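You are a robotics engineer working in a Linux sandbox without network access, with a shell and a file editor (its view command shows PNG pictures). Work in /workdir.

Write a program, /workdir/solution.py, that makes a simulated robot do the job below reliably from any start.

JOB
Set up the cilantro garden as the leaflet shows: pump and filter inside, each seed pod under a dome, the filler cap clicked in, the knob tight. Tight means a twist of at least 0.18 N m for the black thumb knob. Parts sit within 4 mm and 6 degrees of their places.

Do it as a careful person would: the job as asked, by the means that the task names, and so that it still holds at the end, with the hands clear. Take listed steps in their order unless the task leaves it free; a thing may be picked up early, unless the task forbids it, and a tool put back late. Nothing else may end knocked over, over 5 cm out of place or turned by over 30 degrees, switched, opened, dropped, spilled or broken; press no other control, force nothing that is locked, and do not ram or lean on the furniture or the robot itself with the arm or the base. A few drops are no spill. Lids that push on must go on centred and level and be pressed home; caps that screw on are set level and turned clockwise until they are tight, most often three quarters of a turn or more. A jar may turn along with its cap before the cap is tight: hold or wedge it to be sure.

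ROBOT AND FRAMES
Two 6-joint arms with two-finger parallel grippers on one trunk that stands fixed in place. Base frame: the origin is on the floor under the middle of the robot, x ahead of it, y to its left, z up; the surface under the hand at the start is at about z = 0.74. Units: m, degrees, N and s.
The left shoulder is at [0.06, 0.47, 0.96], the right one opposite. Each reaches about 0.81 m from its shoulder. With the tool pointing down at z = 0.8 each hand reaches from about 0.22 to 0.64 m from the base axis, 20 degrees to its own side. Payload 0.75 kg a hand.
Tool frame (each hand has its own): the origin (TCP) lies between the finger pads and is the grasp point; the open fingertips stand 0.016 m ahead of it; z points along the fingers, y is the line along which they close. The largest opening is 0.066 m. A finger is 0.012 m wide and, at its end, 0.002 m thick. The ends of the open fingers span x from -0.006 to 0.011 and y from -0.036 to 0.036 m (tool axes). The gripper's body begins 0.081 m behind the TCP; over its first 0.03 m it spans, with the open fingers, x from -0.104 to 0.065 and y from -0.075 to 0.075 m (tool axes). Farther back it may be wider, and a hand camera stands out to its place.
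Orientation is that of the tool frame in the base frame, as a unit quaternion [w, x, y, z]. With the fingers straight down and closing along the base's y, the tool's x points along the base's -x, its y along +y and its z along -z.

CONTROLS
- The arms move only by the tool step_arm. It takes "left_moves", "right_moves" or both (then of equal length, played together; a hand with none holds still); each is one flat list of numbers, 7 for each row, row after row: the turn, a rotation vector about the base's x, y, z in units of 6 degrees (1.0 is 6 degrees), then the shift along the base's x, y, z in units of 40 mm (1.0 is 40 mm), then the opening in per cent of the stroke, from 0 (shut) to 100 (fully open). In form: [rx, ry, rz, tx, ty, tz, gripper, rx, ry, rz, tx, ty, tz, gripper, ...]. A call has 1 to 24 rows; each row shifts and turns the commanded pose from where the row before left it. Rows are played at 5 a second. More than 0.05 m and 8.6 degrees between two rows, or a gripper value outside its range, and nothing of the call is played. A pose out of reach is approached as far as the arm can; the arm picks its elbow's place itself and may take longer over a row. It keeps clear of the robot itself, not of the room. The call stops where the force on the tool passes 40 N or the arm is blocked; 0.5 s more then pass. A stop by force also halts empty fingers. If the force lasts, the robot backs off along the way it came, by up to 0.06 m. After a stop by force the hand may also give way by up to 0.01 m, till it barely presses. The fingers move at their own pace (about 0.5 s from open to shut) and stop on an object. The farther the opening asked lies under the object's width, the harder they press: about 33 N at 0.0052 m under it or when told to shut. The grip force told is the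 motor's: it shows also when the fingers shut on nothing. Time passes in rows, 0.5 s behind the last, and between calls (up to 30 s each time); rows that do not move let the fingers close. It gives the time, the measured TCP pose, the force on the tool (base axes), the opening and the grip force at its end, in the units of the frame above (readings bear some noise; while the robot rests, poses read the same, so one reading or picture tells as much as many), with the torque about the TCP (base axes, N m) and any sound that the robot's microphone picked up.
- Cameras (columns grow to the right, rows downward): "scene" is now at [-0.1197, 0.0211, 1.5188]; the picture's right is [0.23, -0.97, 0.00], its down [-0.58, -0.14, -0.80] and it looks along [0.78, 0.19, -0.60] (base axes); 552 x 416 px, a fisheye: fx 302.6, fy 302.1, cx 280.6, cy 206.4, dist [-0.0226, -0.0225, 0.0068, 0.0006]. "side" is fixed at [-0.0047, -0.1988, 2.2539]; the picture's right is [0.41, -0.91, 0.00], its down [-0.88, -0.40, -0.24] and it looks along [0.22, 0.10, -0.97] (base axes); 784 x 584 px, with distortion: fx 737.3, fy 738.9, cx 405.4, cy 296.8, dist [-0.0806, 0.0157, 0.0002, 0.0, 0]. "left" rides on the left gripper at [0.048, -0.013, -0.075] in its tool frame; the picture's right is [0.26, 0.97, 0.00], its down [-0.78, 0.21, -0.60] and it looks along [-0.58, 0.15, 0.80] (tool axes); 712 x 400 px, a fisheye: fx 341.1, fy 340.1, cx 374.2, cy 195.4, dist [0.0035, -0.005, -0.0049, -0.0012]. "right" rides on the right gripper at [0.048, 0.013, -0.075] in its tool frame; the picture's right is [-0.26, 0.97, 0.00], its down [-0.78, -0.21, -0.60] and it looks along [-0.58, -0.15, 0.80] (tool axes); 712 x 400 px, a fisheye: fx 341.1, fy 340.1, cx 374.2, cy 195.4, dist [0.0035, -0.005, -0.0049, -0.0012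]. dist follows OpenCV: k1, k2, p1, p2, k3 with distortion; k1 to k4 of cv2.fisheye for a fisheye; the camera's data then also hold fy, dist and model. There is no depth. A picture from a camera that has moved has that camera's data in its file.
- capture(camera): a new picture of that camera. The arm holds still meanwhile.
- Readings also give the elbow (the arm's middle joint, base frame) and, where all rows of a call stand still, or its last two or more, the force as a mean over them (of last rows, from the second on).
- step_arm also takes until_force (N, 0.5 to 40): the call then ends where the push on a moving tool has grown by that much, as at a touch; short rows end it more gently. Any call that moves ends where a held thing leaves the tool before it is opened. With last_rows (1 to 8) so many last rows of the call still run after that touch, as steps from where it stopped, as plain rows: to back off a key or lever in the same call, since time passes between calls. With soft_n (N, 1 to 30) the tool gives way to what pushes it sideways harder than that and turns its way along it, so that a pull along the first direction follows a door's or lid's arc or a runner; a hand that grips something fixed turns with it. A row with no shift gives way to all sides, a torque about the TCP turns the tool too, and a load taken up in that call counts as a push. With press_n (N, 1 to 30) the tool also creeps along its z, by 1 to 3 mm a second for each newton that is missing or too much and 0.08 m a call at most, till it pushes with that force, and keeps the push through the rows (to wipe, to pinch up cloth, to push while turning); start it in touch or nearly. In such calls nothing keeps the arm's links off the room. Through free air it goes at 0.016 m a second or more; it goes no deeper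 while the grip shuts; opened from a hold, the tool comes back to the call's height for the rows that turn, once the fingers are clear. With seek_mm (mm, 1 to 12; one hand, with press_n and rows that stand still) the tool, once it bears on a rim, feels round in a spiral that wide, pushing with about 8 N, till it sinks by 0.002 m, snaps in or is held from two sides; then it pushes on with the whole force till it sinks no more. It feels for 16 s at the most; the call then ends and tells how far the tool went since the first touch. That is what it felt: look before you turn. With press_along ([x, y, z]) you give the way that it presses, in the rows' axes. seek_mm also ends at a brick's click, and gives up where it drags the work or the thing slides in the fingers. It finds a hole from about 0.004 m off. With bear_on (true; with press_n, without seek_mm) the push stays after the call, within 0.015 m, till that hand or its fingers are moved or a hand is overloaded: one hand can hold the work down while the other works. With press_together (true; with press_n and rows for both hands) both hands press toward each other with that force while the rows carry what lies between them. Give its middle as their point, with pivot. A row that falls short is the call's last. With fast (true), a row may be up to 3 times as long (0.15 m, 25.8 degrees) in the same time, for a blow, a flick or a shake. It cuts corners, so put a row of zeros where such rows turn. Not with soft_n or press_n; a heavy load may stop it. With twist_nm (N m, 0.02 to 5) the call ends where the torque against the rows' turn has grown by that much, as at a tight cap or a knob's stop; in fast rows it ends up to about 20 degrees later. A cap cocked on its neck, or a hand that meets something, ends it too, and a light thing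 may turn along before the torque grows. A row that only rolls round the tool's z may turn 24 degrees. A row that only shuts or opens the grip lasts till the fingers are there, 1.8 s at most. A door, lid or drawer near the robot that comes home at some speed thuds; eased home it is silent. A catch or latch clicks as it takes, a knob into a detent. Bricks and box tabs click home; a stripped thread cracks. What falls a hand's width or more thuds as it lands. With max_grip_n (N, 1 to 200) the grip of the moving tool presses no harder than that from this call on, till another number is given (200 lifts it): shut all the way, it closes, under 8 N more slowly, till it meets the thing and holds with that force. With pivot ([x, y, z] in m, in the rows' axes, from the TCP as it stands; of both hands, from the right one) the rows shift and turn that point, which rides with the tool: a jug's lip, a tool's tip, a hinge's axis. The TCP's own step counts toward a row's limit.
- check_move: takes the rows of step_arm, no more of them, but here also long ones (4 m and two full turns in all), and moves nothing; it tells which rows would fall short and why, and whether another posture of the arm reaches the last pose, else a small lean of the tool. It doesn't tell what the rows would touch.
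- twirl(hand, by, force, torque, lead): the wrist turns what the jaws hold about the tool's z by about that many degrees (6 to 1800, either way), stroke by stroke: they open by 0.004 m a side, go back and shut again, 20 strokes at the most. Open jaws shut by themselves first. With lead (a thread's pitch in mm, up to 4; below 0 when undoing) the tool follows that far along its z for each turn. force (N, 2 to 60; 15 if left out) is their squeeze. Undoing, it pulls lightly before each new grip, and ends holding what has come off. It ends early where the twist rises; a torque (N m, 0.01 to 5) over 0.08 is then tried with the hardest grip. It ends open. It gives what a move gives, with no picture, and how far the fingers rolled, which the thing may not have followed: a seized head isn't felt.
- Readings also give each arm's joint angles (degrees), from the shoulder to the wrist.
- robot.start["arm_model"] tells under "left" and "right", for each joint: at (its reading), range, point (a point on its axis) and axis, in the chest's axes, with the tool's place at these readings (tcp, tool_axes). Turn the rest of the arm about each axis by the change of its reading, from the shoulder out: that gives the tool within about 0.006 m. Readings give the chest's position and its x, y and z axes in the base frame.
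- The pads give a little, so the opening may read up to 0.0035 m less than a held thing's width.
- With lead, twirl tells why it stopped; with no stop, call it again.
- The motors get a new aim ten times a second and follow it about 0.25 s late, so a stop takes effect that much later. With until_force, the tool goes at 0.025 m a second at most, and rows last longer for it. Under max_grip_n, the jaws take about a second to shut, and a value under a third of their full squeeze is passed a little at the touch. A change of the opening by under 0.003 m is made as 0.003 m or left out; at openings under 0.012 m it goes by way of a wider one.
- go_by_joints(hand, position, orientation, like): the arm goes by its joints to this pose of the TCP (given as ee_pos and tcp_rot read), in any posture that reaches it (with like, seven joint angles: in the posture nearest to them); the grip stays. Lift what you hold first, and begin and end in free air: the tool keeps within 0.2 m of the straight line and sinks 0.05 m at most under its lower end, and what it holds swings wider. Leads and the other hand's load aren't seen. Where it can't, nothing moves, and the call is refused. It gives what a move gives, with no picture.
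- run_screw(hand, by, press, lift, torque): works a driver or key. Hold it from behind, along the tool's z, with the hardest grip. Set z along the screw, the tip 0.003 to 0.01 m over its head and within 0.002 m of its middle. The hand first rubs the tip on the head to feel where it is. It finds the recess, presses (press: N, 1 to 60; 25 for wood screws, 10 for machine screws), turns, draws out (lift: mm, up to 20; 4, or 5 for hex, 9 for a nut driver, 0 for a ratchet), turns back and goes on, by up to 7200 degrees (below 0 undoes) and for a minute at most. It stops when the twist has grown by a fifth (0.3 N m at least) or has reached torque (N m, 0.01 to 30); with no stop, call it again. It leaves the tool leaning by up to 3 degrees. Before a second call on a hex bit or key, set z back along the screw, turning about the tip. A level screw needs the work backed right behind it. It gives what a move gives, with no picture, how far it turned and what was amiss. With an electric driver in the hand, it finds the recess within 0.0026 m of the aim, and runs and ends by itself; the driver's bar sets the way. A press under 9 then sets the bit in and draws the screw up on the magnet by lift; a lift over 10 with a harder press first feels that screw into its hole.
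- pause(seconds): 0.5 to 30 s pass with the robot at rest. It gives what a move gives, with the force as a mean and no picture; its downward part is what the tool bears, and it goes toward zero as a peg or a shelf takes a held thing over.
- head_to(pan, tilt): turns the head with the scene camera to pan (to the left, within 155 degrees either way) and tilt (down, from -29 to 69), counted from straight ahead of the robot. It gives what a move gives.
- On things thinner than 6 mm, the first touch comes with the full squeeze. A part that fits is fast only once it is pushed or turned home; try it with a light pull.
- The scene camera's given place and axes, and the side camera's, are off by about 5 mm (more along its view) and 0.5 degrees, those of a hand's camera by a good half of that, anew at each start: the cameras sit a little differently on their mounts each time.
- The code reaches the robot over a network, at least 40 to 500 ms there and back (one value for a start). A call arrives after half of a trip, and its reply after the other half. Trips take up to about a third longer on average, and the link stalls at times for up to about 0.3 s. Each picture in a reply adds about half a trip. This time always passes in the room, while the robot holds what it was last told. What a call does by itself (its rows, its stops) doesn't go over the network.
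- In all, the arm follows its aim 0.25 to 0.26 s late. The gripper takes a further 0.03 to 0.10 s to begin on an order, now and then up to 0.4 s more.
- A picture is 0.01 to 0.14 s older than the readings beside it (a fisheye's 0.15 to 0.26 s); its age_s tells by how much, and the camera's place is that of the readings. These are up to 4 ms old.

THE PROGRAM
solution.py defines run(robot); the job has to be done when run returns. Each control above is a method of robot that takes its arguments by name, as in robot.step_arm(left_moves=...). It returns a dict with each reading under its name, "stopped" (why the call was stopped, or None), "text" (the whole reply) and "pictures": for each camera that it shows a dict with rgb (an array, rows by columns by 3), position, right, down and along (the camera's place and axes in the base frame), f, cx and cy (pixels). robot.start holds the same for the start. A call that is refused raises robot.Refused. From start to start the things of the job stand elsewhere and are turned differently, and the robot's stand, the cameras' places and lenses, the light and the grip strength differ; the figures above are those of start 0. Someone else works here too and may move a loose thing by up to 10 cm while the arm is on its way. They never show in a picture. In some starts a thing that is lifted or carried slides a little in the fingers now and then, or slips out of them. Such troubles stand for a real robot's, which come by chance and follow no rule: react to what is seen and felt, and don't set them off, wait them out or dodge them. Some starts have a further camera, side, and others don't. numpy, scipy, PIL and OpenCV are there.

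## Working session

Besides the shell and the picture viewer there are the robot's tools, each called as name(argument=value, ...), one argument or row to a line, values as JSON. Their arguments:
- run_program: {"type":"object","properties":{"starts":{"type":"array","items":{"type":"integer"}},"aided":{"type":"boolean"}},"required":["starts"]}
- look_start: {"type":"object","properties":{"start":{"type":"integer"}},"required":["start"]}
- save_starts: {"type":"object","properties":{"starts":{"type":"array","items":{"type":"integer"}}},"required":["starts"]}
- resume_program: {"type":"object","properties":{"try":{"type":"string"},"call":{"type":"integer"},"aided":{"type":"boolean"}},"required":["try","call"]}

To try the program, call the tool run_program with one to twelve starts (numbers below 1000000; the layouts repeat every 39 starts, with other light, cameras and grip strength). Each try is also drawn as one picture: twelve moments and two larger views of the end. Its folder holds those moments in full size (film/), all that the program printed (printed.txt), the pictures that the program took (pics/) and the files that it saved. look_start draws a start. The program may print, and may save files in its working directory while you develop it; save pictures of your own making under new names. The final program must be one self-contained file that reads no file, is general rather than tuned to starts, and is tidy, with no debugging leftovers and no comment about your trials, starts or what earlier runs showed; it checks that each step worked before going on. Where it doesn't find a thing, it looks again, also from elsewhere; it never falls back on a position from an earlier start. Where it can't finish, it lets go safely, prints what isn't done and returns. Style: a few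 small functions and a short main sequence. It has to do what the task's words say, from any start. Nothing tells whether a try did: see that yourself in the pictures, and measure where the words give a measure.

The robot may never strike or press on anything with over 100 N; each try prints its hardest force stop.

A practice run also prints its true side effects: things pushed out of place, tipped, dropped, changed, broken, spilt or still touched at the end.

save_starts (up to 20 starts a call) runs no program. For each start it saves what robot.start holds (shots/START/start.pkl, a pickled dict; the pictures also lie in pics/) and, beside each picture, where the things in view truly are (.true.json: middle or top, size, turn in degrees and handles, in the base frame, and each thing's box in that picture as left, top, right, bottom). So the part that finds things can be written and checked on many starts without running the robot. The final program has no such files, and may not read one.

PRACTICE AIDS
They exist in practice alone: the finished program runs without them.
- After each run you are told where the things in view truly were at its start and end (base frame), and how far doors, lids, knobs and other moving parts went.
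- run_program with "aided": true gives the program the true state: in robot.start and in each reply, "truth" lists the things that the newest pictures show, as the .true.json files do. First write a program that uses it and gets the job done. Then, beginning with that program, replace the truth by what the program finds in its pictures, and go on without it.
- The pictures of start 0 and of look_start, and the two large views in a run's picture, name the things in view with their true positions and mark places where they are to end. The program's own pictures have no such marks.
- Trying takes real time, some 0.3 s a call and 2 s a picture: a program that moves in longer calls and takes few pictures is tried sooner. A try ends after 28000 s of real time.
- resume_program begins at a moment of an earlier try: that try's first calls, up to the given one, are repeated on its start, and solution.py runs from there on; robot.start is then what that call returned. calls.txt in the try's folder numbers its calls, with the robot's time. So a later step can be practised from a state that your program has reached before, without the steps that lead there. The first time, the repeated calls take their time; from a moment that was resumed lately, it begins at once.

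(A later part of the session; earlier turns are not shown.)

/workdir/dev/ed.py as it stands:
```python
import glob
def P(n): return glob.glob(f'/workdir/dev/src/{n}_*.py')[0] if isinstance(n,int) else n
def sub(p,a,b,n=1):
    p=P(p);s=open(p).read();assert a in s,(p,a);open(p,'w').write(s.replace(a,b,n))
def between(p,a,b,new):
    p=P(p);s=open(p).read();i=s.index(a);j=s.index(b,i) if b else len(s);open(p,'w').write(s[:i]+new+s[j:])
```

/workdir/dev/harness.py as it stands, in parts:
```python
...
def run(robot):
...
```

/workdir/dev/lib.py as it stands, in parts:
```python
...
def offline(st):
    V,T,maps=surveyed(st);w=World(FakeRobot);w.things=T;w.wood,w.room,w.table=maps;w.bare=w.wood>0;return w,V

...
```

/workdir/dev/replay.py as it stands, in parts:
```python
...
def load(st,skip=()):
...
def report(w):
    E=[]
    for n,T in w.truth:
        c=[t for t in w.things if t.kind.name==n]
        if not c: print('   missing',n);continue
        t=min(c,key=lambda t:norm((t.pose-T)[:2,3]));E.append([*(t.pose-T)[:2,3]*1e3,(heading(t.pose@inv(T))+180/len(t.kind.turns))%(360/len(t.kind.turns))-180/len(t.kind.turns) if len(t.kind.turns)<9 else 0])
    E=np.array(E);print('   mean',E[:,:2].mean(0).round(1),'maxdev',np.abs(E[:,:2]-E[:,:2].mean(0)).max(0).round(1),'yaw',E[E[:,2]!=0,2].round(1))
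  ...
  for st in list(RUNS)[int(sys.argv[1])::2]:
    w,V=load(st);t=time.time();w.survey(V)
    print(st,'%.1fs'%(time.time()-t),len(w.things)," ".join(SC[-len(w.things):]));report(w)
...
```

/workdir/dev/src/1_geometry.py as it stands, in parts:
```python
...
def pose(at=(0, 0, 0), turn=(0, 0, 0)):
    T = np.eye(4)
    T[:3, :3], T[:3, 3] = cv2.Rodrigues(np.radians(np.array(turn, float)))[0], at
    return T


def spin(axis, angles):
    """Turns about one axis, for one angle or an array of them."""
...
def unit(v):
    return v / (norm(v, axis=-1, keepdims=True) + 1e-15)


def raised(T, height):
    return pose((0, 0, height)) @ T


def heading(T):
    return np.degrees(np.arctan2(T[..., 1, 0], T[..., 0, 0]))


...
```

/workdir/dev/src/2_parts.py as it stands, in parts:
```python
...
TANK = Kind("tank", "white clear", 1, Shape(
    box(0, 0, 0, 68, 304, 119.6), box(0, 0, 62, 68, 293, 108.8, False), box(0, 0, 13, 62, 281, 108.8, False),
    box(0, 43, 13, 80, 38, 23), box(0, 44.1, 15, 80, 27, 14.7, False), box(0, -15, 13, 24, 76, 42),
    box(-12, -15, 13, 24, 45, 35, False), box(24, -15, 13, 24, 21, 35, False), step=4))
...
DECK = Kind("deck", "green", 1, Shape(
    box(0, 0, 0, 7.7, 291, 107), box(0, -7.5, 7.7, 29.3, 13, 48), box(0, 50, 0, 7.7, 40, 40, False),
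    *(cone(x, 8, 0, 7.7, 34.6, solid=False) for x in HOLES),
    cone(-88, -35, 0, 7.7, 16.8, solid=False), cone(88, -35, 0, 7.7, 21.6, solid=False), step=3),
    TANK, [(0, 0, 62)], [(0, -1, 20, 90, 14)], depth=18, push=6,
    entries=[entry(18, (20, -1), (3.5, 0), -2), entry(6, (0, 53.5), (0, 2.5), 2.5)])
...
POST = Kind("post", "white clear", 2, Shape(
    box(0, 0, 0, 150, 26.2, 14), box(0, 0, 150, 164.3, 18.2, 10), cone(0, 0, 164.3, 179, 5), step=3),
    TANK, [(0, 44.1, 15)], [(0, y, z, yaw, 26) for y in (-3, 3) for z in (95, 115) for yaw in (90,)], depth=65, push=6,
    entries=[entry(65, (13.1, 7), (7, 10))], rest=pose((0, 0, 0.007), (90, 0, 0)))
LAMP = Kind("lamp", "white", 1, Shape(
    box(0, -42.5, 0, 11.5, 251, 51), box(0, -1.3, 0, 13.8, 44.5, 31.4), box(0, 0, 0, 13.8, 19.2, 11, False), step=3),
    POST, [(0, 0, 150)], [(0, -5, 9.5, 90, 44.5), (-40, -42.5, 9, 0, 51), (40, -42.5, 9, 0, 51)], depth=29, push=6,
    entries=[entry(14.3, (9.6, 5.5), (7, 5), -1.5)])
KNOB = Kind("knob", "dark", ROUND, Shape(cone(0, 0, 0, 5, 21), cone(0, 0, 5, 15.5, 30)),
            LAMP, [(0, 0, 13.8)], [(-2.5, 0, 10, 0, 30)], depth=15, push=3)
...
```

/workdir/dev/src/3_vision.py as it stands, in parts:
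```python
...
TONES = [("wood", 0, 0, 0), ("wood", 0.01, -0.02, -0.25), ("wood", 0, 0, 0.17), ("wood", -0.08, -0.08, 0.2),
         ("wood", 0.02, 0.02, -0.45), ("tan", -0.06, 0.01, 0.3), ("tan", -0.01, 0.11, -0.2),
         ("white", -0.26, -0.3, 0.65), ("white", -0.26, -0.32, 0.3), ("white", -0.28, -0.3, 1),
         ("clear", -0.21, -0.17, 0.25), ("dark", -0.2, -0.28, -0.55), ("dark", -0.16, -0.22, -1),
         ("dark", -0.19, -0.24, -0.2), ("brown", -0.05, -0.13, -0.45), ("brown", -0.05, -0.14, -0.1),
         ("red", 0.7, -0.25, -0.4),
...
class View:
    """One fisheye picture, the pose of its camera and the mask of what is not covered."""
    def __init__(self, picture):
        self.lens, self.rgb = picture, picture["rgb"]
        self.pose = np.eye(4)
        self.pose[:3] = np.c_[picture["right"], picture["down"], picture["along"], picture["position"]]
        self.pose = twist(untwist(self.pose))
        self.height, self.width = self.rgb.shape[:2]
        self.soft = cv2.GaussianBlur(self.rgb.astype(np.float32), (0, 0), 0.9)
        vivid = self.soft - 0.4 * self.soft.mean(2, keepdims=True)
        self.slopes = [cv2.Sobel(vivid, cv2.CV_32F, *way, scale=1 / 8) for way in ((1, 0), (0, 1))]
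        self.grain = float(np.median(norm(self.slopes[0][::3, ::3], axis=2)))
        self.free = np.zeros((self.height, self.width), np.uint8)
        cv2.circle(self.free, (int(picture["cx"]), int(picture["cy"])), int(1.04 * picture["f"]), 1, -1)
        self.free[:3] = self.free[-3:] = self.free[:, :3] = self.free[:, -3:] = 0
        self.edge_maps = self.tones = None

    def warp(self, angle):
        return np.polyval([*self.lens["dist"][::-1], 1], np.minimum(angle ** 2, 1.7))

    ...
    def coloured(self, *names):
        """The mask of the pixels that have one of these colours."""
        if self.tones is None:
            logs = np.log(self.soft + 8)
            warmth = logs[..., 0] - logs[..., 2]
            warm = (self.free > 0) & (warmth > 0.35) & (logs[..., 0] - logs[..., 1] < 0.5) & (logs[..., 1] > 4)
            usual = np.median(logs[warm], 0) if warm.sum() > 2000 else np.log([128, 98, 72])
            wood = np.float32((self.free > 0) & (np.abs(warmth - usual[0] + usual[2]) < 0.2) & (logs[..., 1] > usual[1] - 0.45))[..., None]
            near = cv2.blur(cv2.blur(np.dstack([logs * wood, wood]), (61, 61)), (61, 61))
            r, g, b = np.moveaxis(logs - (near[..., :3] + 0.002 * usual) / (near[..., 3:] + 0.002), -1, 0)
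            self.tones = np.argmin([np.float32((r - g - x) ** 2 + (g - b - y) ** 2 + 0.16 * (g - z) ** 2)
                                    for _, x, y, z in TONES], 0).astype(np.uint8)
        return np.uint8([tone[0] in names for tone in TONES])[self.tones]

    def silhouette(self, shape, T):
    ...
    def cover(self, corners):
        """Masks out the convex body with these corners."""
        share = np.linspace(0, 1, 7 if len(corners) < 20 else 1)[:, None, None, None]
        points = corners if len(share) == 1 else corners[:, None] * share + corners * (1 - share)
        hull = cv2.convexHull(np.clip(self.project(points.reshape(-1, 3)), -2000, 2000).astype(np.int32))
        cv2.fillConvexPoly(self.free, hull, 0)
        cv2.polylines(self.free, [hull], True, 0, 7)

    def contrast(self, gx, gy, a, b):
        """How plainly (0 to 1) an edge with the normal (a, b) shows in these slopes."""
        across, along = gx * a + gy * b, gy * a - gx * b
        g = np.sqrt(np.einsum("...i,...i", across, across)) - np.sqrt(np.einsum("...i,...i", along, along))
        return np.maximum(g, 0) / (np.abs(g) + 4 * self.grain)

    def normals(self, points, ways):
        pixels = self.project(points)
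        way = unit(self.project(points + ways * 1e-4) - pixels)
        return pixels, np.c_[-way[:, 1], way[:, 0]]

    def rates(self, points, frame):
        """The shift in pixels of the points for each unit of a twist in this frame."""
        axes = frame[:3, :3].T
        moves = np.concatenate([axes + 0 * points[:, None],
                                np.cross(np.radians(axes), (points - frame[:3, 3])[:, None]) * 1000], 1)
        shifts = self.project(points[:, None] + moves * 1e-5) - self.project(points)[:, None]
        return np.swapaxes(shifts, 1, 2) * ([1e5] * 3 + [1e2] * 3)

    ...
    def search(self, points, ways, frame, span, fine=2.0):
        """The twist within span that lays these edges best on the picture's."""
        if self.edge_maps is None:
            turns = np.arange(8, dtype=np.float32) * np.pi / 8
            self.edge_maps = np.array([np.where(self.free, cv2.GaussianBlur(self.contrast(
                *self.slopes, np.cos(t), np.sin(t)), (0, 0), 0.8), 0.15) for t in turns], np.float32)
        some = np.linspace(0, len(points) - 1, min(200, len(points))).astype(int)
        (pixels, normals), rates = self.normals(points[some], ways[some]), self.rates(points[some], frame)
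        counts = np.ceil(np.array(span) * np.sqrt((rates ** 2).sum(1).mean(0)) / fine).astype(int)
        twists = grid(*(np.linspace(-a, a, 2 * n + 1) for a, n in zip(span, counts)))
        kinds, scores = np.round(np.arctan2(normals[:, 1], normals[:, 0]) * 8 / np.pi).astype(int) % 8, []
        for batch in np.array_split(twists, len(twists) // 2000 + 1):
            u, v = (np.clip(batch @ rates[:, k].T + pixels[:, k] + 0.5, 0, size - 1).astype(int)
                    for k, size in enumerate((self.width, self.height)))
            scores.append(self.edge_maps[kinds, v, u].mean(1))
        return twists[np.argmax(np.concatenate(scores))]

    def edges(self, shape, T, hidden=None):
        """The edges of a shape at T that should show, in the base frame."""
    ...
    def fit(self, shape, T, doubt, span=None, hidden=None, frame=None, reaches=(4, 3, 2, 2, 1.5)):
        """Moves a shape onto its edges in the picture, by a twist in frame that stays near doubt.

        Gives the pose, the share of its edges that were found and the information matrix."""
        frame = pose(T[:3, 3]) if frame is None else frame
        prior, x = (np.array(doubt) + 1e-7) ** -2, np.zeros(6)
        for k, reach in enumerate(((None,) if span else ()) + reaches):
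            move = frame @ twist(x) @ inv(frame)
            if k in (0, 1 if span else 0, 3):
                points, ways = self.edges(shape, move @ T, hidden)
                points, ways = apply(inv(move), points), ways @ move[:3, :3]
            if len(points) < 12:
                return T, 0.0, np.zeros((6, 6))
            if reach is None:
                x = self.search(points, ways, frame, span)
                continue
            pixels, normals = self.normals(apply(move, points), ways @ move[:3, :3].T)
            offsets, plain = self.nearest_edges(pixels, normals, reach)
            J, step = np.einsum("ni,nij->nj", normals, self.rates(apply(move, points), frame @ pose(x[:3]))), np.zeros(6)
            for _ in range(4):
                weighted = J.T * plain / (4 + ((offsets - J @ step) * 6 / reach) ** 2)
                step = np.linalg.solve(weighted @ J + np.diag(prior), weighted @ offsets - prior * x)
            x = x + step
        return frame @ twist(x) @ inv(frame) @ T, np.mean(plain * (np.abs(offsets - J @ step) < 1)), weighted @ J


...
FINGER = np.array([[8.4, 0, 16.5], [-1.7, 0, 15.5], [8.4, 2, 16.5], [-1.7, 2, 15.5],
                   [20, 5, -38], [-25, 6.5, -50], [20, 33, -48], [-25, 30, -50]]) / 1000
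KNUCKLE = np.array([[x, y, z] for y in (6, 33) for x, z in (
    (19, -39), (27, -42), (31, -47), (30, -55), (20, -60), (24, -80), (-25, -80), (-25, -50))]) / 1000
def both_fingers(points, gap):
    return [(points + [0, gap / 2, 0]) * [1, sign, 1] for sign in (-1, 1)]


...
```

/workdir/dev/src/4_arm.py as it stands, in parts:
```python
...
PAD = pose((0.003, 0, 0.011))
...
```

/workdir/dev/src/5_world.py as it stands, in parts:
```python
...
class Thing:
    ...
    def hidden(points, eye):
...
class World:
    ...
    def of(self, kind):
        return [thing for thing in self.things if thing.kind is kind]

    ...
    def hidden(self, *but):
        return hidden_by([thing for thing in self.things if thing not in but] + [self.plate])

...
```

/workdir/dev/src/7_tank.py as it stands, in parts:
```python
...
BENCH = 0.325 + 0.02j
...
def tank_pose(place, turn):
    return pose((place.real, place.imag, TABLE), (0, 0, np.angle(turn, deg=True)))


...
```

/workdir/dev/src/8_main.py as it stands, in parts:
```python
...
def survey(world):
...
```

View /workdir/tmp/m.png

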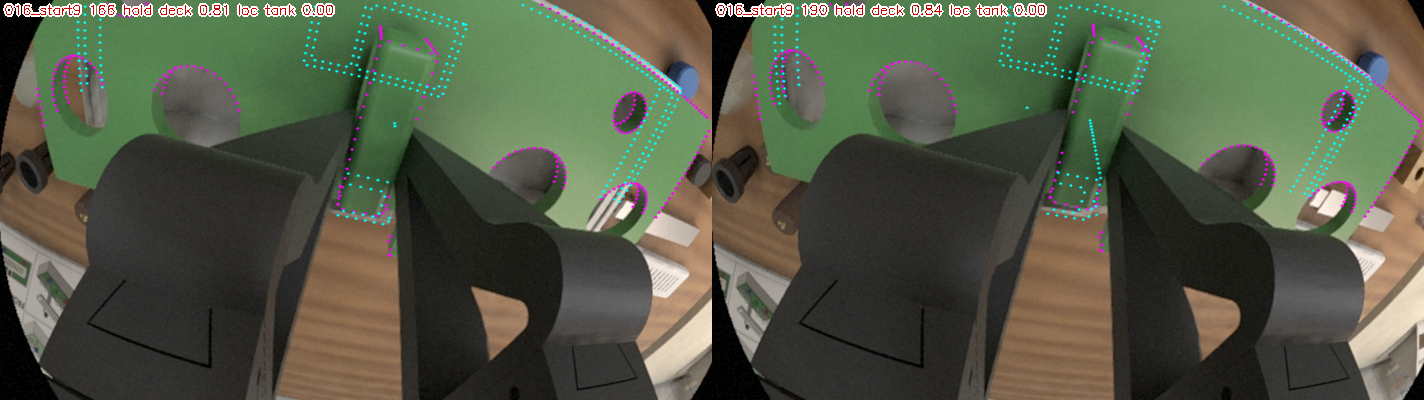

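```bash
cd /workdir/runs; f(){ echo "== $1"; awk -v a=$2 -v b=$3 '$1>=a && $1<=b' 016_start$1/log.txt | grep -E 'grip|hold|over| in |locate' | sed -E 's/gap [0-9.]+ F/F/; s/to home/h/; s/to aim/a/' | cut -c1-140; }; f 0 215 235; f 2 240 262; f 5 143 172; f 5 180 199;  f 7 185 202; for s in 0 1 2 4 5 6 7 9 10; do echo -n "$s: "; grep hold 016_start$s/log.txt | awk '{gsub(/\[/,"");printf "%s(%s %s) ", substr($4,1,3), $7, $9}'; echo; done; grep -h -A1 'slipped' 016*/log.txt | head; grep -h 'stopped' 016*/log.txt | grep call | cut -c1-200 | head -20
```

```text
== 0
 217   398 locate  filter share 0.97 [0.0 0.3 -0.1 | -0.1 -0.1 0.0]
 220   404 grip    filter left gap 33.2 grip 15.0 [-0.4 0.2 1.2 | 0.0 -0.1 0.5]
 224   412 hold    filter share 0.74 [-1.2 -4.2 -2.5 | -4.8 1.3 0.0]
 224   412 locate  tank share 0.73 [-2.8 0.5 0.0 | 0.1 -0.0 -0.1]
 227   417 over    filter h (1.6 2.1 17.8 | 6.1 -8.9 0.2) a (-0.3 0.2 0.5 | 0.1 0.1 0.2) F [ 1.7 -1.2 -2.4] 
 228   420 in      filter h (2.3 -4.2 8.7 | -0.2 -0.1 -0.2) a (2.3 -4.2 3.7 | -0.2 -0.1 -0.2) F [-2.4  5.3  6.8] 
 231   423 hold    filter share 0.68 [0.8 3.4 1.8 | 4.0 -0.7 0.1]
 231   423 locate  tank share 0.74 [-2.6 0.7 -0.3 | 0.1 -0.1 -0.2]
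 233   427 over    filter h (1.9 1.6 18.5 | 6.3 -9.2 0.0) a (0.2 -0.3 1.2 | 0.3 -0.2 -0.0) F [-0.1 -1.   0.4] 
 234   431 in      filter h (1.5 -0.4 3.5 | -0.3 0.0 0.0) a (1.5 -0.4 -1.5 | -0.3 0.0 0.0) F [-2.6  3.9  2.5] 
 235   433 in      filter h (1.5 0.3 2.8 | -0.2 -0.3 0.1) a (1.5 0.3 2.8 | -0.2 -0.3 0.1) F [-0.32 -0.37 14.94] 
== 2
 241   435 locate  filter share 0.89 [-0.0 -0.5 -0.1 | 0.1 -0.0 0.7]
 245   442 grip    filter left gap 33.1 grip 15.7 [0.1 0.9 -0.2 | 0.2 0.2 0.4]
 250   454 hold    filter share 0.92 [0.0 -0.2 -0.1 | -0.7 0.0 0.1]
 250   454 locate  tank share 0.73 [0.2 0.1 -0.9 | 0.1 -0.1 -0.1]
 254   459 over    filter h (-2.9 -3.3 14.9 | -6.1 9.0 -0.2) a (-0.6 -1.0 -2.7 | -0.1 0.0 -0.2) F [ 3.  -4.2 -1.1] 
 255   462 in      filter h (0.2 0.8 10.7 | 0.4 -0.3 -0.3) a (0.2 0.8 5.7 | 0.4 -0.3 -0.3) F [ 1.9 -1.4  0. ] 
 258   465 hold    filter share 0.86 [-0.1 -0.0 -0.2 | -0.0 0.2 0.1]
 258   465 locate  tank share 0.74 [0.1 0.3 -0.7 | 0.0 -0.0 -0.0]
 261   470 over    filter h (-1.4 -3.0 16.8 | -6.3 8.9 0.0) a (0.6 -0.9 -0.5 | -0.3 -0.1 -0.0) F [ 0.9 -1.1  0.4] 
 262   473 in      filter h (0.1 -0.1 4.5 | 0.1 -0.2 -0.0) a (0.1 -0.1 -0.5 | 0.1 -0.2 -0.0) F [ 3.5 -5.  -1.5] 
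== 5
 143   274 locate  pump share 0.84 [-1.0 -0.3 1.3 | -0.0 0.0 0.2]
 147   282 grip    pump left gap 33.1 grip 33.1 [0.2 -0.9 0.6 | 0.0 0.2 0.0]
 151   291 hold    pump share 0.83 [0.3 -0.2 0.3 | -0.7 -0.3 0.1]
 151   291 locate  tank share 0.75 [-0.1 0.0 -0.8 | 0.0 -0.0 0.0]
 154   296 over    pump h (-1.7 -1.7 18.6 | -7.0 5.5 0.1) a (0.2 0.2 0.4 | 0.0 -0.0 0.1) F [ 0.5 -1.8 -2.7] 
 155   300 in      pump h (-2.5 2.8 11.2 | -0.1 0.4 -0.0) a (-2.5 2.8 6.2 | -0.1 0.4 -0.0) F [-4.   7.2  7.4] 
 158   302 hold    pump share 0.73 [0.2 -0.3 -0.0 | -0.6 -0.3 0.0]
 158   302 locate  tank share 0.77 [-0.1 -0.2 -0.9 | -0.1 -0.0 -0.0]
 162   308 over    pump h (-4.1 -1.9 19.6 | -7.3 6.0 0.2) a (-2.2 -0.1 1.3 | -0.4 0.5 0.2) F [-0.7  2.2  0.8] 
 163   311 in      pump h (-1.6 2.9 11.7 | 0.3 -0.2 -0.4) a (-1.6 2.9 6.7 | 0.3 -0.2 -0.4) F [-1.3  0.3 13.3] 
 166   315 hold    pump share 0.73 [0.2 -0.4 0.4 | -0.8 -0.4 -0.1]
 166   315 locate  tank share 0.74 [-0.2 -0.1 -0.9 | -0.1 0.0 0.0]
 170   320 over    pump h (-2.2 -1.5 18.5 | -7.1 5.7 0.1) a (-0.2 0.4 0.4 | -0.1 0.2 0.2) F [ 0.  -0.9 -0.5] 
 171   324 in      pump h (-0.9 -0.5 3.0 | -0.2 0.1 -0.1) a (-0.9 -0.5 -2.0 | -0.2 0.1 -0.1) F [ 0.5 -1.1  1. ] 
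 172   326 in      pump h (-0.1 -0.8 0.7 | -0.1 0.2 0.2) a (-0.1 -0.8 0.7 | -0.1 0.2 0.2) F [ 0.4  -0.85 12.33] 
== 5
 181   343 locate  filter share 0.97 [0.2 0.3 0.0 | -0.0 -0.2 0.5]
 185   351 grip    filter left gap 33.1 grip 13.0 [0.2 1.2 -0.7 | -0.1 -0.4 -0.3]
 189   359 hold    filter share 0.70 [-0.4 -4.6 -2.5 | -4.6 -0.0 -0.2]
 189   359 locate  tank share 0.77 [0.1 0.1 -0.3 | 0.2 -0.1 0.1]
 191   363 over    filter h (1.3 2.6 16.6 | 6.1 -9.0 0.2) a (-0.7 0.5 -0.7 | 0.2 0.1 0.2) F [ 1.4 -3.4 -2.1] 
 192   366 in      filter h (1.1 -5.0 8.7 | 0.2 -0.1 -0.5) a (1.1 -5.0 3.7 | 0.2 -0.1 -0.5) F [-3.3  4.3  5.2] 
 195   369 hold    filter share 0.80 [0.1 5.2 2.9 | 5.9 0.1 -0.2]
 195   369 locate  tank share 0.81 [-0.2 0.2 -0.5 | 0.1 -0.1 0.0]
 198   375 over    filter h (1.6 2.3 18.1 | 5.8 -9.1 0.2) a (-0.2 0.3 0.7 | -0.1 -0.1 0.2) F [-1.3  2.   0.8] 
 199   378 in      filter h (-0.3 -0.1 1.7 | -0.0 0.0 -0.3) a (-0.3 -0.1 -3.3 | -0.0 0.0 -0.3) F [ 0.3 -0.2  1.3] 
== 7
 187   332 grip    filter left gap 33.3 grip 14.1 [-1.2 -1.0 -1.0 | -0.1 0.0 -0.6]
 191   342 hold    filter share 0.58 [-0.0 0.7 -0.3 | 1.1 -0.1 -0.1]
 191   342 locate  tank share 0.76 [0.1 -0.2 -0.2 | 0.3 -0.1 0.1]
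 195   347 over    filter h (1.5 4.7 17.0 | 6.1 -8.9 -0.1) a (-0.5 2.6 -0.5 | 0.1 0.1 -0.1) F [ 2.1 -3.1 -1.4] 
 196   351 in      filter h (-0.6 -3.8 11.3 | -0.6 0.8 0.1) a (-0.6 -3.8 6.3 | -0.6 0.8 0.1) F [ 3.5 -3.   1.9] 
 199   354 hold    filter share 0.83 [-0.2 0.3 -0.0 | 0.5 0.3 -0.5]
 199   354 locate  tank share 0.76 [-0.2 -0.2 -0.4 | 0.2 -0.1 -0.0]
 201   357 over    filter h (1.5 2.7 17.1 | 6.1 -9.1 0.2) a (-0.4 0.6 -0.2 | 0.1 -0.1 0.1) F [-2.3  3.9  0.4] 
 202   360 in      filter h (0.7 0.5 1.3 | 0.3 -0.4 -0.1) a (0.7 0.5 -3.7 | 0.3 -0.4 -0.1) F [ 1.6 -4.2 -2.8] 
0: dec(-0.1 0.3) cap(-0.4 1.0) fil(0.5 -0.2) dom(-0.4 -1.1) pum(-0.3 -0.3) fil(-1.2 -2.5) fil(0.8 1.8) fil(-0.0 -3.1) dec(0.1 0.5) dec(-0.1 -2.6) dec(-0.2 -0.2) dec(0.2 0.0) dec(0.0 -0.0) dec(0.3 0.1) dec(0.0 0.0) dec(0.1 -4.6) dec(0.3 0.0) dec(-0.1 -0.0) dec(-0.0 -0.0) dec(-0.1 0.0) dec(-0.3 -0.0) dec(0.0 0.0) dec(0.1 0.0) dec(0.2 0.0) dec(0.0 0.0) bas(1.3 0.7) bas(0.8 1.0) bas(0.8 1.9) bas(-0.2 -3.2) bas(0.2 -0.4) 
1: dec(0.1 0.2) cap(-0.1 0.9) pum(-0.2 0.2) pum(0.4 0.5) fil(-0.2 0.9) dec(-1.0 0.2) dec(-0.1 0.0) dec(0.2 0.1) dec(-0.0 0.1) dec(-0.1 0.1) dec(-0.4 -0.0) dec(-0.2 0.0) dec(0.3 -0.0) dec(0.1 0.1) dec(0.2 0.1) dec(0.1 0.1) dec(-0.2 0.1) dec(0.2 0.0) dec(0.0 -0.0) dec(-0.0 0.1) dec(0.2 -0.1) dec(0.2 0.0) dec(0.1 0.0) dec(-0.1 0.0) dec(0.0 0.1) bas(1.4 0.8) bas(0.8 0.9) bas(0.3 1.0) bas(1.1 0.8) bas(1.9 -0.2) 
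2: dec(-0.4 0.2) cap(0.2 0.8) bas(-0.2 0.2) bas(-0.3 -0.3) pum(0.4 -0.0) pod(-0.3 0.8) dom(0.6 -1.5) pum(-0.2 -0.3) fil(0.0 -0.1) fil(-0.1 -0.2) dec(-0.3 -0.1) dec(-0.1 -0.0) dec(-0.1 -0.0) dec(-0.0 -8.2) dec(0.2 -0.1) dec(-0.1 0.1) dec(-0.2 -0.2) dec(-0.1 0.0) dec(0.1 0.0) dec(-0.4 0.0) dec(-0.6 -6.6) dec(-0.1 -0.0) dec(-0.1 0.0) dec(0.1 0.1) dec(-0.6 -6.8) bas(-0.9 -4.9) bas(1.0 0.9) bas(0.9 1.3) bas(0.6 1.9) bas(0.7 -0.7) 
4: dec(-0.1 0.3) pod(0.5 0.7) dom(0.4 -0.7) pum(0.1 -0.3) pum(1.5 -5.3) fil(-0.1 -3.0) dec(0.1 0.5) dec(0.0 0.1) dec(-0.0 -5.6) dec(0.4 0.0) dec(0.7 0.1) dec(0.6 0.1) dec(-0.8 0.2) dec(0.1 0.1) dec(-0.2 -0.0) dec(0.1 0.0) dec(0.2 0.0) dec(0.1 0.0) dec(0.1 0.0) dec(0.0 0.0) dec(-0.0 0.1) bas(-0.0 0.1) bas(1.0 1.1) bas(1.1 0.9) bas(0.4 1.0) bas(0.9 0.9) 
5: dec(0.4 0.2) pod(0.2 0.3) dom(1.5 -0.4) pum(0.3 0.3) pum(0.2 -0.0) pum(0.2 0.4) fil(-0.4 -2.5) fil(0.1 2.9) dec(0.4 0.3) dec(-0.1 -3.0) dec(-0.5 0.2) dec(0.1 0.0) dec(0.3 0.0) dec(0.1 -0.0) dec(0.5 -8.1) dec(-0.3 0.1) dec(-0.1 0.1) dec(0.1 -0.2) dec(-0.0 0.1) bas(-0.8 -0.2) bas(0.9 0.9) bas(1.5 0.8) bas(1.2 1.8) bas(0.0 0.2) 
6: dec(0.5 0.2) fil(-0.4 1.1) dom(1.5 -1.3) dom(-0.5 -0.6) pum(0.2 -0.6) fil(-0.3 1.0) dec(-0.3 -0.1) dec(0.3 0.1) dec(0.1 0.0) dec(0.2 0.0) dec(0.2 0.2) dec(-0.5 -0.3) dec(0.2 0.0) dec(0.2 0.1) dec(0.0 0.1) dec(0.1 0.1) dec(-0.2 -0.0) dec(0.2 0.1) dec(0.1 0.0) dec(0.2 0.0) dec(-0.7 -5.2) dec(-0.1 -0.1) dec(0.1 0.1) dec(-0.3 0.1) dec(-0.1 -0.1) dec(-0.6 -3.2) bas(-0.4 -0.1) bas(-2.5 3.5) bas(-2.1 7.5) bas(-1.2 1.8) bas(0.2 0.2) 
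7: dec(-0.1 -0.1) pos(-0.2 0.4) gau(1.1 0.2) pum(0.2 -0.5) kno(-0.3 -0.1) pum(0.1 0.2) fil(-0.0 -0.3) fil(-0.2 -0.0) dec(0.2 -5.8) dec(0.7 0.1) dec(1.2 0.2) dec(-0.0 0.1) dec(-0.4 0.5) dec(0.7 0.1) dec(0.7 0.1) dec(-0.0 0.1) dec(-0.1 0.0) dec(-0.0 0.0) dec(-0.0 0.1) dec(-0.3 -0.3) dec(0.2 0.0) dec(1.6 0.3) dec(1.3 0.2) dec(-1.1 0.3) bas(1.0 0.2) bas(0.7 1.3) bas(1.2 1.2) bas(0.9 -0.1) bas(3.1 -0.2) 
9: dec(-0.3 -0.2) gau(-0.0 -0.0) pum(-0.2 -0.2) pum(-0.1 -3.2) fil(0.1 0.3) dec(-0.0 -0.3) dec(-0.1 -2.7) dec(-0.0 -0.1) dec(0.0 -4.3) dec(0.4 -0.5) dec(-0.2 -3.1) dec(-0.1 0.0) dec(-0.0 0.1) bas(-0.2 -0.1) bas(-1.8 2.3) bas(-2.3 1.1) bas(-1.9 1.4) bas(0.3 0.5) 
10: dec(0.1 0.0) bas(-0.0 -0.5) dom(0.9 -0.6) pum(0.6 -0.1) fil(-0.0 0.5) dec(-0.3 0.0) dec(0.1 -0.0) dec(-0.1 0.0) dec(-0.0 0.0) dec(-0.2 0.1) dec(-0.4 0.2) dec(0.1 0.0) dec(-0.0 0.0) dec(0.0 0.0) dec(0.0 0.1) dec(-0.1 -0.0) dec(-0.0 0.1) dec(0.0 0.2) dec(0.0 0.0) dec(0.1 0.0) dec(-0.0 -0.0) dec(0.1 0.1) bas(0.1 -0.2) bas(-1.9 0.7) bas(-3.3 1.2) bas(0.0 1.5) bas(0.7 0.6) 
```

```bash
cd /workdir/dev; . ~/.env; free -m | head -2; cat /sys/fs/cgroup/memory.events 2>/dev/null | tr '\n' ' '; python - <<'EOF'
from ed import *
sub(3,'''        self.soft = cv2.GaussianBlur(self.rgb.astype(np.float32), (0, 0), 0.9)
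        vivid = self.soft - 0.4 * self.soft.mean(2, keepdims=True)
        self.slopes = [cv2.Sobel(vivid, cv2.CV_32F, *way, scale=1 / 8) for way in ((1, 0), (0, 1))]
''','''        vivid = cv2.transform(self.soft(), np.eye(3) - 0.4 / 3)
        self.slopes = [np.int16(cv2.Sobel(vivid, cv2.CV_32F, *way, scale=16)) for way in ((1, 0), (0, 1))]
''')
sub(3,'''    def warp(self''','''    def soft(self):
        return cv2.GaussianBlur(self.rgb.astype(np.float32), (0, 0), 0.9)

    def warp(self''')
sub(3,'np.log(self.soft + 8)','np.log(self.soft() + 8)')
sub(3,'''            self.edge_maps = np.array([np.where(self.free, cv2.GaussianBlur(self.contrast(
                *self.slopes, np.cos(t), np.sin(t)), (0, 0), 0.8), 0.15) for t in turns], np.float32)''',
'''            self.edge_maps = np.array([np.uint8(255 * np.where(self.free, cv2.GaussianBlur(self.contrast(
                *self.slopes, np.cos(t), np.sin(t)), (0, 0), 0.8), 0.15)) for t in turns])''')
sub(3,'''            self.tones = np.argmin([np.float32((r - g - x) ** 2 + (g - b - y) ** 2 + 0.16 * (g - z) ** 2)
                                    for _, x, y, z in TONES], 0).astype(np.uint8)
''','''            self.tones, least = np.zeros_like(self.free), np.inf
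            for k, (_, x, y, z) in enumerate(TONES):
                off = (r - g - x) ** 2 + (g - b - y) ** 2 + 0.16 * (g - z) ** 2
                self.tones[off < least], least = k, np.minimum(least, off)
''')
sub(3,'np.log([128, 98, 72])','np.log(np.float32([128, 98, 72]))')
EOF
cat > a.py <<'EOF'
import resource,cProfile,pstats
rss=lambda:resource.getrusage(0).ru_maxrss//1024
from replay import *
print(rss());w,V=load(5);print(rss())
cProfile.run('w.survey(V)','/tmp/p');print(rss(),len(w.things));report(w)
pstats.Stats('/tmp/p').sort_stats('cumtime').print_stats(22)
EOF
python a.py | cut -c1-130 | grep -v '^$'; python sh.py 016_start0 224 016_start5:189 195 016_start7:191 s=1.5 c=500x400 k=4
```

```text
               total        used        free      shared  buff/cache   available
Mem:            3984         351        3388          13         469        3633
80
136
222 22
   mean [ 6.1 -2.4] maxdev [3.3 1.5] yaw [ 0.2 -0.7 -1.  -0.4]
Sat Dec 26 12:26:32 2026    /tmp/p
         12777908 function calls (12777900 primitive calls) in 59.109 seconds
   Ordered by: cumulative time
   List reduced from 288 to 22 due to restriction <22>
   ncalls  tottime  percall  cumtime  percall filename:lineno(function)
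        1    0.000    0.000   59.109   59.109 {built-in method builtins.exec}
        1    0.000    0.000   59.109   59.109 <string>:1(<module>)
        1    0.002    0.002   59.109   59.109 <string>:816(survey)
        3    0.024    0.008   43.943   14.648 <string>:835(find)
     1774    1.108    0.001   28.152    0.016 <string>:362(fit)
      480    0.418    0.001   21.833    0.045 <string>:680(judge)
       39    0.180    0.005   16.753    0.430 <string>:656(guesses)
     4228    0.231    0.000   14.708    0.003 <string>:353(edges)
      121    1.759    0.015   13.069    0.108 <string>:646(colour_map)
    51562    3.274    0.000   10.514    0.000 <string>:251(project)
       45    0.020    0.000    9.943    0.221 <string>:856(sight)
     4228    0.627    0.000    7.122    0.002 <string>:118(outline)
     4228    1.503    0.000    6.211    0.001 <string>:626(hidden)
     4666    2.142    0.000    6.107    0.001 <string>:114(blocks)
     4922    4.689    0.001    4.899    0.001 <string>:273(coloured)
    26942    0.307    0.000    4.378    0.000 <string>:267(sample)
       34    0.279    0.008    4.267    0.125 <string>:803(mark_known)
      649    0.997    0.002    4.255    0.007 <string>:336(search)
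      963    4.165    0.004    4.165    0.004 {filter2D}
     7622    1.047    0.000    4.063    0.001 <string>:325(nearest_edges)
   309543    3.806    0.000    3.806    0.000 {method 'reduce' of 'numpy.ufunc' objects}
     7357    2.932    0.000    3.551    0.000 <string>:102(distance)
```

View /workdir/tmp/m.png

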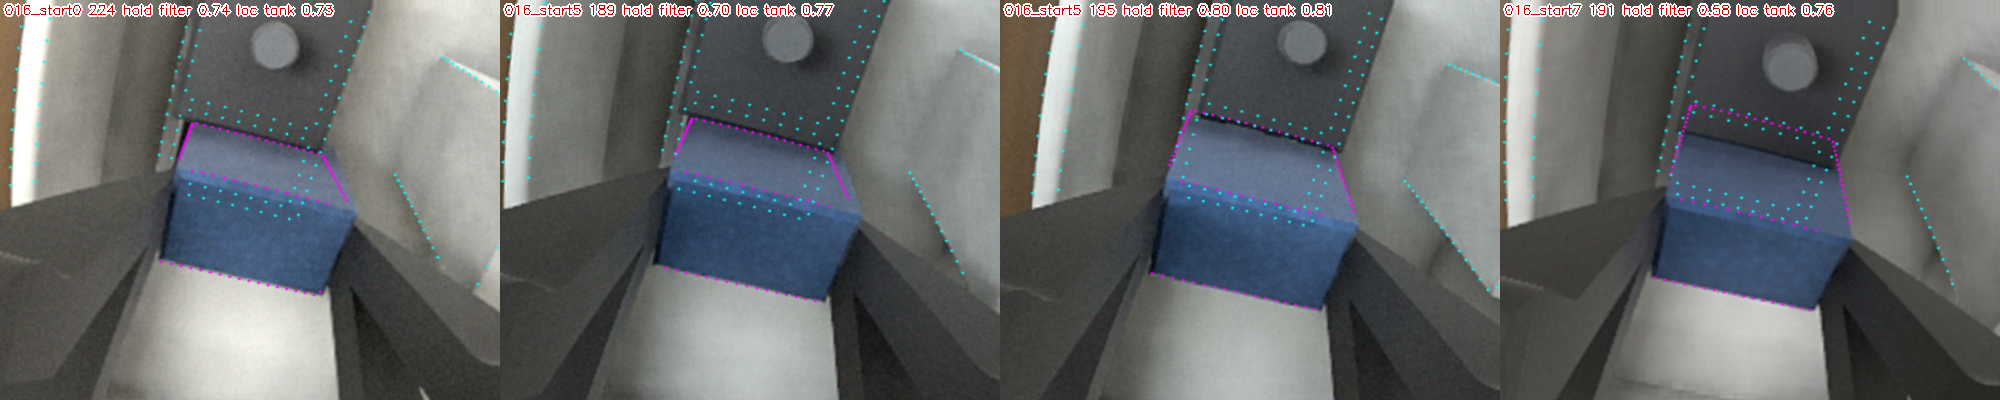

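```bash
cd /workdir/dev; . ~/.env; cat > a.py <<'EOF'
from sh import *
w,V=offline(47);arm=w.arms[0];lens=V[1].lens
tank=w.of(TANK)[0];tank.pose=tank_pose(BENCH,-1j);w.things=[tank]
def doubt(view,base,frame):
    P,D=view.edges(base.shape,base.pose,w.hidden(base))
    if len(P)<12: return 9,9,9,len(P)
    px,N=view.normals(P,D);J=np.einsum('ni,nij->nj',N,view.rates(P,frame))
    pr=np.array([0.004,0.004,0.001,1,1,2])**-2.
    C=np.sqrt(np.diag(inv(J.T@J/4+np.diag(pr))));return C[0]*1e3,C[1]*1e3,C[5],len(P)
def test(kind,base,g,leanv=0):
    grip,width=kind.grips[g];tool=grip@spin(1,180-leanv)@inv(PAD);goal=base.pose@kind.homes[0]
    v=View(lens);v.pose=arm.mount
    for c in both_fingers(FINGER,width)+both_fingers(KNUCKLE,width): v.cover(c)
    v.free=v.free*(1-cv2.dilate(v.silhouette(kind.shape,inv(tool)),np.ones((9,9))))
    T=raised(goal,kind.depth+.014)@tool;print(kind.name,g,heading(grip).round(),grip[:3,3],leanv)
    for up in (0,.03):
        out=[]
        for x in (-.06,-.03,0,.03,.06,.09,.12,.15):
            v.pose=raised(pose(unit(T[:3,0]*[1,1,0])*x)@T,up)@arm.mount;out.append('%.2f %.2f %.2f %3d'%doubt(v,base,pose(goal[:3,3])))
        print('   ',' | '.join(out))
for g in (0,1): test(DECK,tank,g)
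w.things.append(Thing(DECK,tank.pose@DECK.homes[0]))
post=Thing(POST,tank.pose@POST.homes[0]);test(POST,tank,0,-50)if 0 else 0
w.things.append(post)
for g in range(4): test(LAMP,post,g)
lamp=Thing(LAMP,post.pose@LAMP.homes[0]);w.things.append(lamp);test(KNOB,lamp,0)
EOF
python a.py
```

```text
deck 0 90.0 [ 0.    -0.001  0.02 ] 0
    4.00 2.26 1.45  27 | 1.80 2.40 0.81  43 | 0.69 3.89 0.38  26 | 1.29 1.43 1.52  16 | 1.24 0.92 1.25  44 | 1.49 0.91 1.27  57 | 1.72 0.95 1.29  67 | 0.98 0.66 0.97 119
    4.00 2.02 1.27  33 | 2.32 2.20 0.99  36 | 9.00 9.00 9.00  10 | 9.00 9.00 9.00   0 | 1.31 1.32 1.42  20 | 1.26 0.93 1.26  47 | 1.47 0.91 1.28  59 | 1.67 0.93 1.25  72
deck 1 -90.0 [ 0.    -0.001  0.02 ] 0
    4.00 2.28 1.49  25 | 2.04 2.40 0.90  39 | 0.77 4.00 0.44  24 | 9.00 9.00 9.00   9 | 1.57 4.00 1.46  23 | 1.81 4.00 1.45  29 | 1.01 0.40 0.54  82 | 1.13 0.38 0.43 115
    4.00 2.03 1.31  31 | 2.33 2.21 0.99  36 | 9.00 9.00 9.00   0 | 9.00 9.00 9.00   0 | 1.41 4.00 1.49  19 | 1.56 4.00 1.39  28 | 1.76 4.00 1.40  33 | 1.08 0.42 0.54  88
lamp 0 90.0 [ 0.     -0.005   0.0095] 0
    9.00 9.00 9.00   0 | 9.00 9.00 9.00   0 | 9.00 9.00 9.00   0 | 9.00 9.00 9.00   2 | 0.84 0.20 1.35  65 | 0.90 0.14 1.13 110 | 1.06 0.15 1.09 148 | 1.26 0.17 1.15 154
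    9.00 9.00 9.00   0 | 9.00 9.00 9.00   0 | 9.00 9.00 9.00   0 | 9.00 9.00 9.00   0 | 1.02 0.59 2.00  17 | 0.86 0.20 1.37  80 | 0.99 0.17 1.23 120 | 1.13 0.18 1.20 153
lamp 1 -90.0 [ 0.     -0.005   0.0095] 0
    9.00 9.00 9.00   0 | 0.21 0.19 1.06  66 | 0.33 0.26 1.40  70 | 9.00 9.00 9.00   0 | 9.00 9.00 9.00   0 | 9.00 9.00 9.00   0 | 1.33 0.41 1.85  39 | 1.31 0.21 1.47  80
    9.00 9.00 9.00   0 | 0.27 0.22 1.31  57 | 0.28 0.20 1.24  92 | 9.00 9.00 9.00   8 | 9.00 9.00 9.00   0 | 9.00 9.00 9.00   0 | 9.00 9.00 9.00   0 | 1.41 0.52 1.95  28
lamp 2 0.0 [-0.04   -0.0425  0.009 ] 0
    0.59 0.31 1.67  39 | 0.67 0.54 1.95  14 | 9.00 9.00 9.00   0 | 9.00 9.00 9.00   0 | 9.00 9.00 9.00  10 | 0.63 1.54 1.88  30 | 0.56 1.70 1.77  39 | 0.57 1.91 1.79  39
    9.00 9.00 9.00   0 | 9.00 9.00 9.00   0 | 9.00 9.00 9.00   0 | 9.00 9.00 9.00   0 | 9.00 9.00 9.00   0 | 9.00 9.00 9.00   0 | 9.00 9.00 9.00   0 | 9.00 9.00 9.00   0
lamp 3 180.0 [-0.04   -0.0425  0.009 ] 0
    9.00 9.00 9.00   0 | 9.00 9.00 9.00   0 | 9.00 9.00 9.00   0 | 0.43 0.51 1.75  21 | 0.48 0.53 1.79  25 | 9.00 9.00 9.00  11 | 0.40 1.11 1.47  28 | 0.38 1.22 1.47  49
    9.00 9.00 9.00   0 | 9.00 9.00 9.00   0 | 9.00 9.00 9.00   0 | 9.00 9.00 9.00   0 | 0.47 0.69 1.84  15 | 9.00 9.00 9.00  10 | 0.65 1.10 1.99  12 | 0.50 1.14 1.89  32
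knob 0 0.0 [-0.0025  0.      0.01  ] 0
    0.25 0.23 0.19  80 | 0.14 0.24 0.12 116 | 0.13 0.20 0.10 139 | 0.13 0.43 0.09 143 | 0.11 0.58 0.08 177 | 0.11 0.33 0.07 220 | 0.11 0.23 0.08 246 | 0.12 0.60 0.10 217
    0.32 0.34 0.25  78 | 0.16 0.29 0.15 119 | 0.14 0.22 0.12 149 | 0.15 0.33 0.11 151 | 0.13 0.77 0.09 165 | 0.12 0.61 0.08 210 | 0.13 0.24 0.09 256 | 0.13 0.45 0.11 234
```

```bash
cd /workdir/dev; ls -la . src; wc -l src/*; ls ../runs | tail -20
```

```text
.:
total 132
drwxr-xr-x 3 agent agent  4096 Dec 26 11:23 .
drwxr-xr-x 8 agent agent  4096 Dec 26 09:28 ..
-rw-r--r-- 1 agent agent  1445 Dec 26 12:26 a.py
-rw-r--r-- 1 agent agent  3255 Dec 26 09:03 base.py
-rw-r--r-- 1 agent agent   902 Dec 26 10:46 build.py
-rw-r--r-- 1 agent agent  3718 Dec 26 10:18 calib.py
-rw-r--r-- 1 agent agent  2062 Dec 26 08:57 cam.py
-rw-r--r-- 1 agent agent   276 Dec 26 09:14 crops.py
-rw-r--r-- 1 agent agent  2150 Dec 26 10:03 dimfit.py
-rw-r--r-- 1 agent agent  2041 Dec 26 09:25 dims.py
-rw-r--r-- 1 agent agent  2303 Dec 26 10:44 dry.py
-rw-r--r-- 1 agent agent   336 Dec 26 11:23 ed.py
-rw-r--r-- 1 agent agent  1785 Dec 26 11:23 fake.py
-rw-r--r-- 1 agent agent  1582 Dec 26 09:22 fing.py
-rw-r--r-- 1 agent agent  2430 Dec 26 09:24 fing2.py
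-rw-r--r-- 1 agent agent  1354 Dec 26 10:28 fitdims.py
-rw-r--r-- 1 agent agent  6061 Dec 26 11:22 harness.py
-rw-r--r-- 1 agent agent  2656 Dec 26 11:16 lib.py
-rw-r--r-- 1 agent agent  1227 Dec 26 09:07 plot.py
-rw-r--r-- 1 agent agent  1883 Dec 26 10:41 replay.py
-rw-r--r-- 1 agent agent  1383 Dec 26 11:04 sh.py
-rw-r--r-- 1 agent agent  1892 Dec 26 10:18 shapes.py
drwxr-xr-x 2 agent agent  4096 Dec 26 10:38 src
-rw-r--r-- 1 agent agent  1656 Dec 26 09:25 t1.py
-rw-r--r-- 1 agent agent  1220 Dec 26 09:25 t2.py
-rw-r--r-- 1 agent agent   675 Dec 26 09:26 t3.py
-rw-r--r-- 1 agent agent  1257 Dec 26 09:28 t4.py
-rw-r--r-- 1 agent agent  1766 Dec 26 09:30 t5.py
-rw-r--r-- 1 agent agent 10715 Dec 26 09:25 vis.py
-rw-r--r-- 1 agent agent  1222 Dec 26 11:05 x.py

src:
total 92
drwxr-xr-x 2 agent agent  4096 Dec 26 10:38 .
drwxr-xr-x 3 agent agent  4096 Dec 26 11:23 ..
-rw-r--r-- 1 agent agent  5787 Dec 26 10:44 1_geometry.py
-rw-r--r-- 1 agent agent  5640 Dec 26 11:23 2_parts.py
-rw-r--r-- 1 agent agent 12078 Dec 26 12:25 3_vision.py
-rw-r--r-- 1 agent agent  8452 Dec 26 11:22 4_arm.py
-rw-r--r-- 1 agent agent 15040 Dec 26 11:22 5_world.py
-rw-r--r-- 1 agent agent 13314 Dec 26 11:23 6_moves.py
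-rw-r--r-- 1 agent agent  7422 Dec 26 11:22 7_tank.py
-rw-r--r-- 1 agent agent  3596 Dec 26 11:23 8_main.py
  136 src/1_geometry.py
   78 src/2_parts.py
  210 src/3_vision.py
  177 src/4_arm.py
  293 src/5_world.py
  311 src/6_moves.py
  146 src/7_tank.py
   97 src/8_main.py
 1448 total
012_start47
012_start48
012_start5
012_start6
012_start7
013_start6
014_start47
015_start47
016_start0
016_start1
016_start10
016_start11
016_start2
016_start3
016_start4
016_start5
016_start6
016_start7
016_start8
016_start9
```

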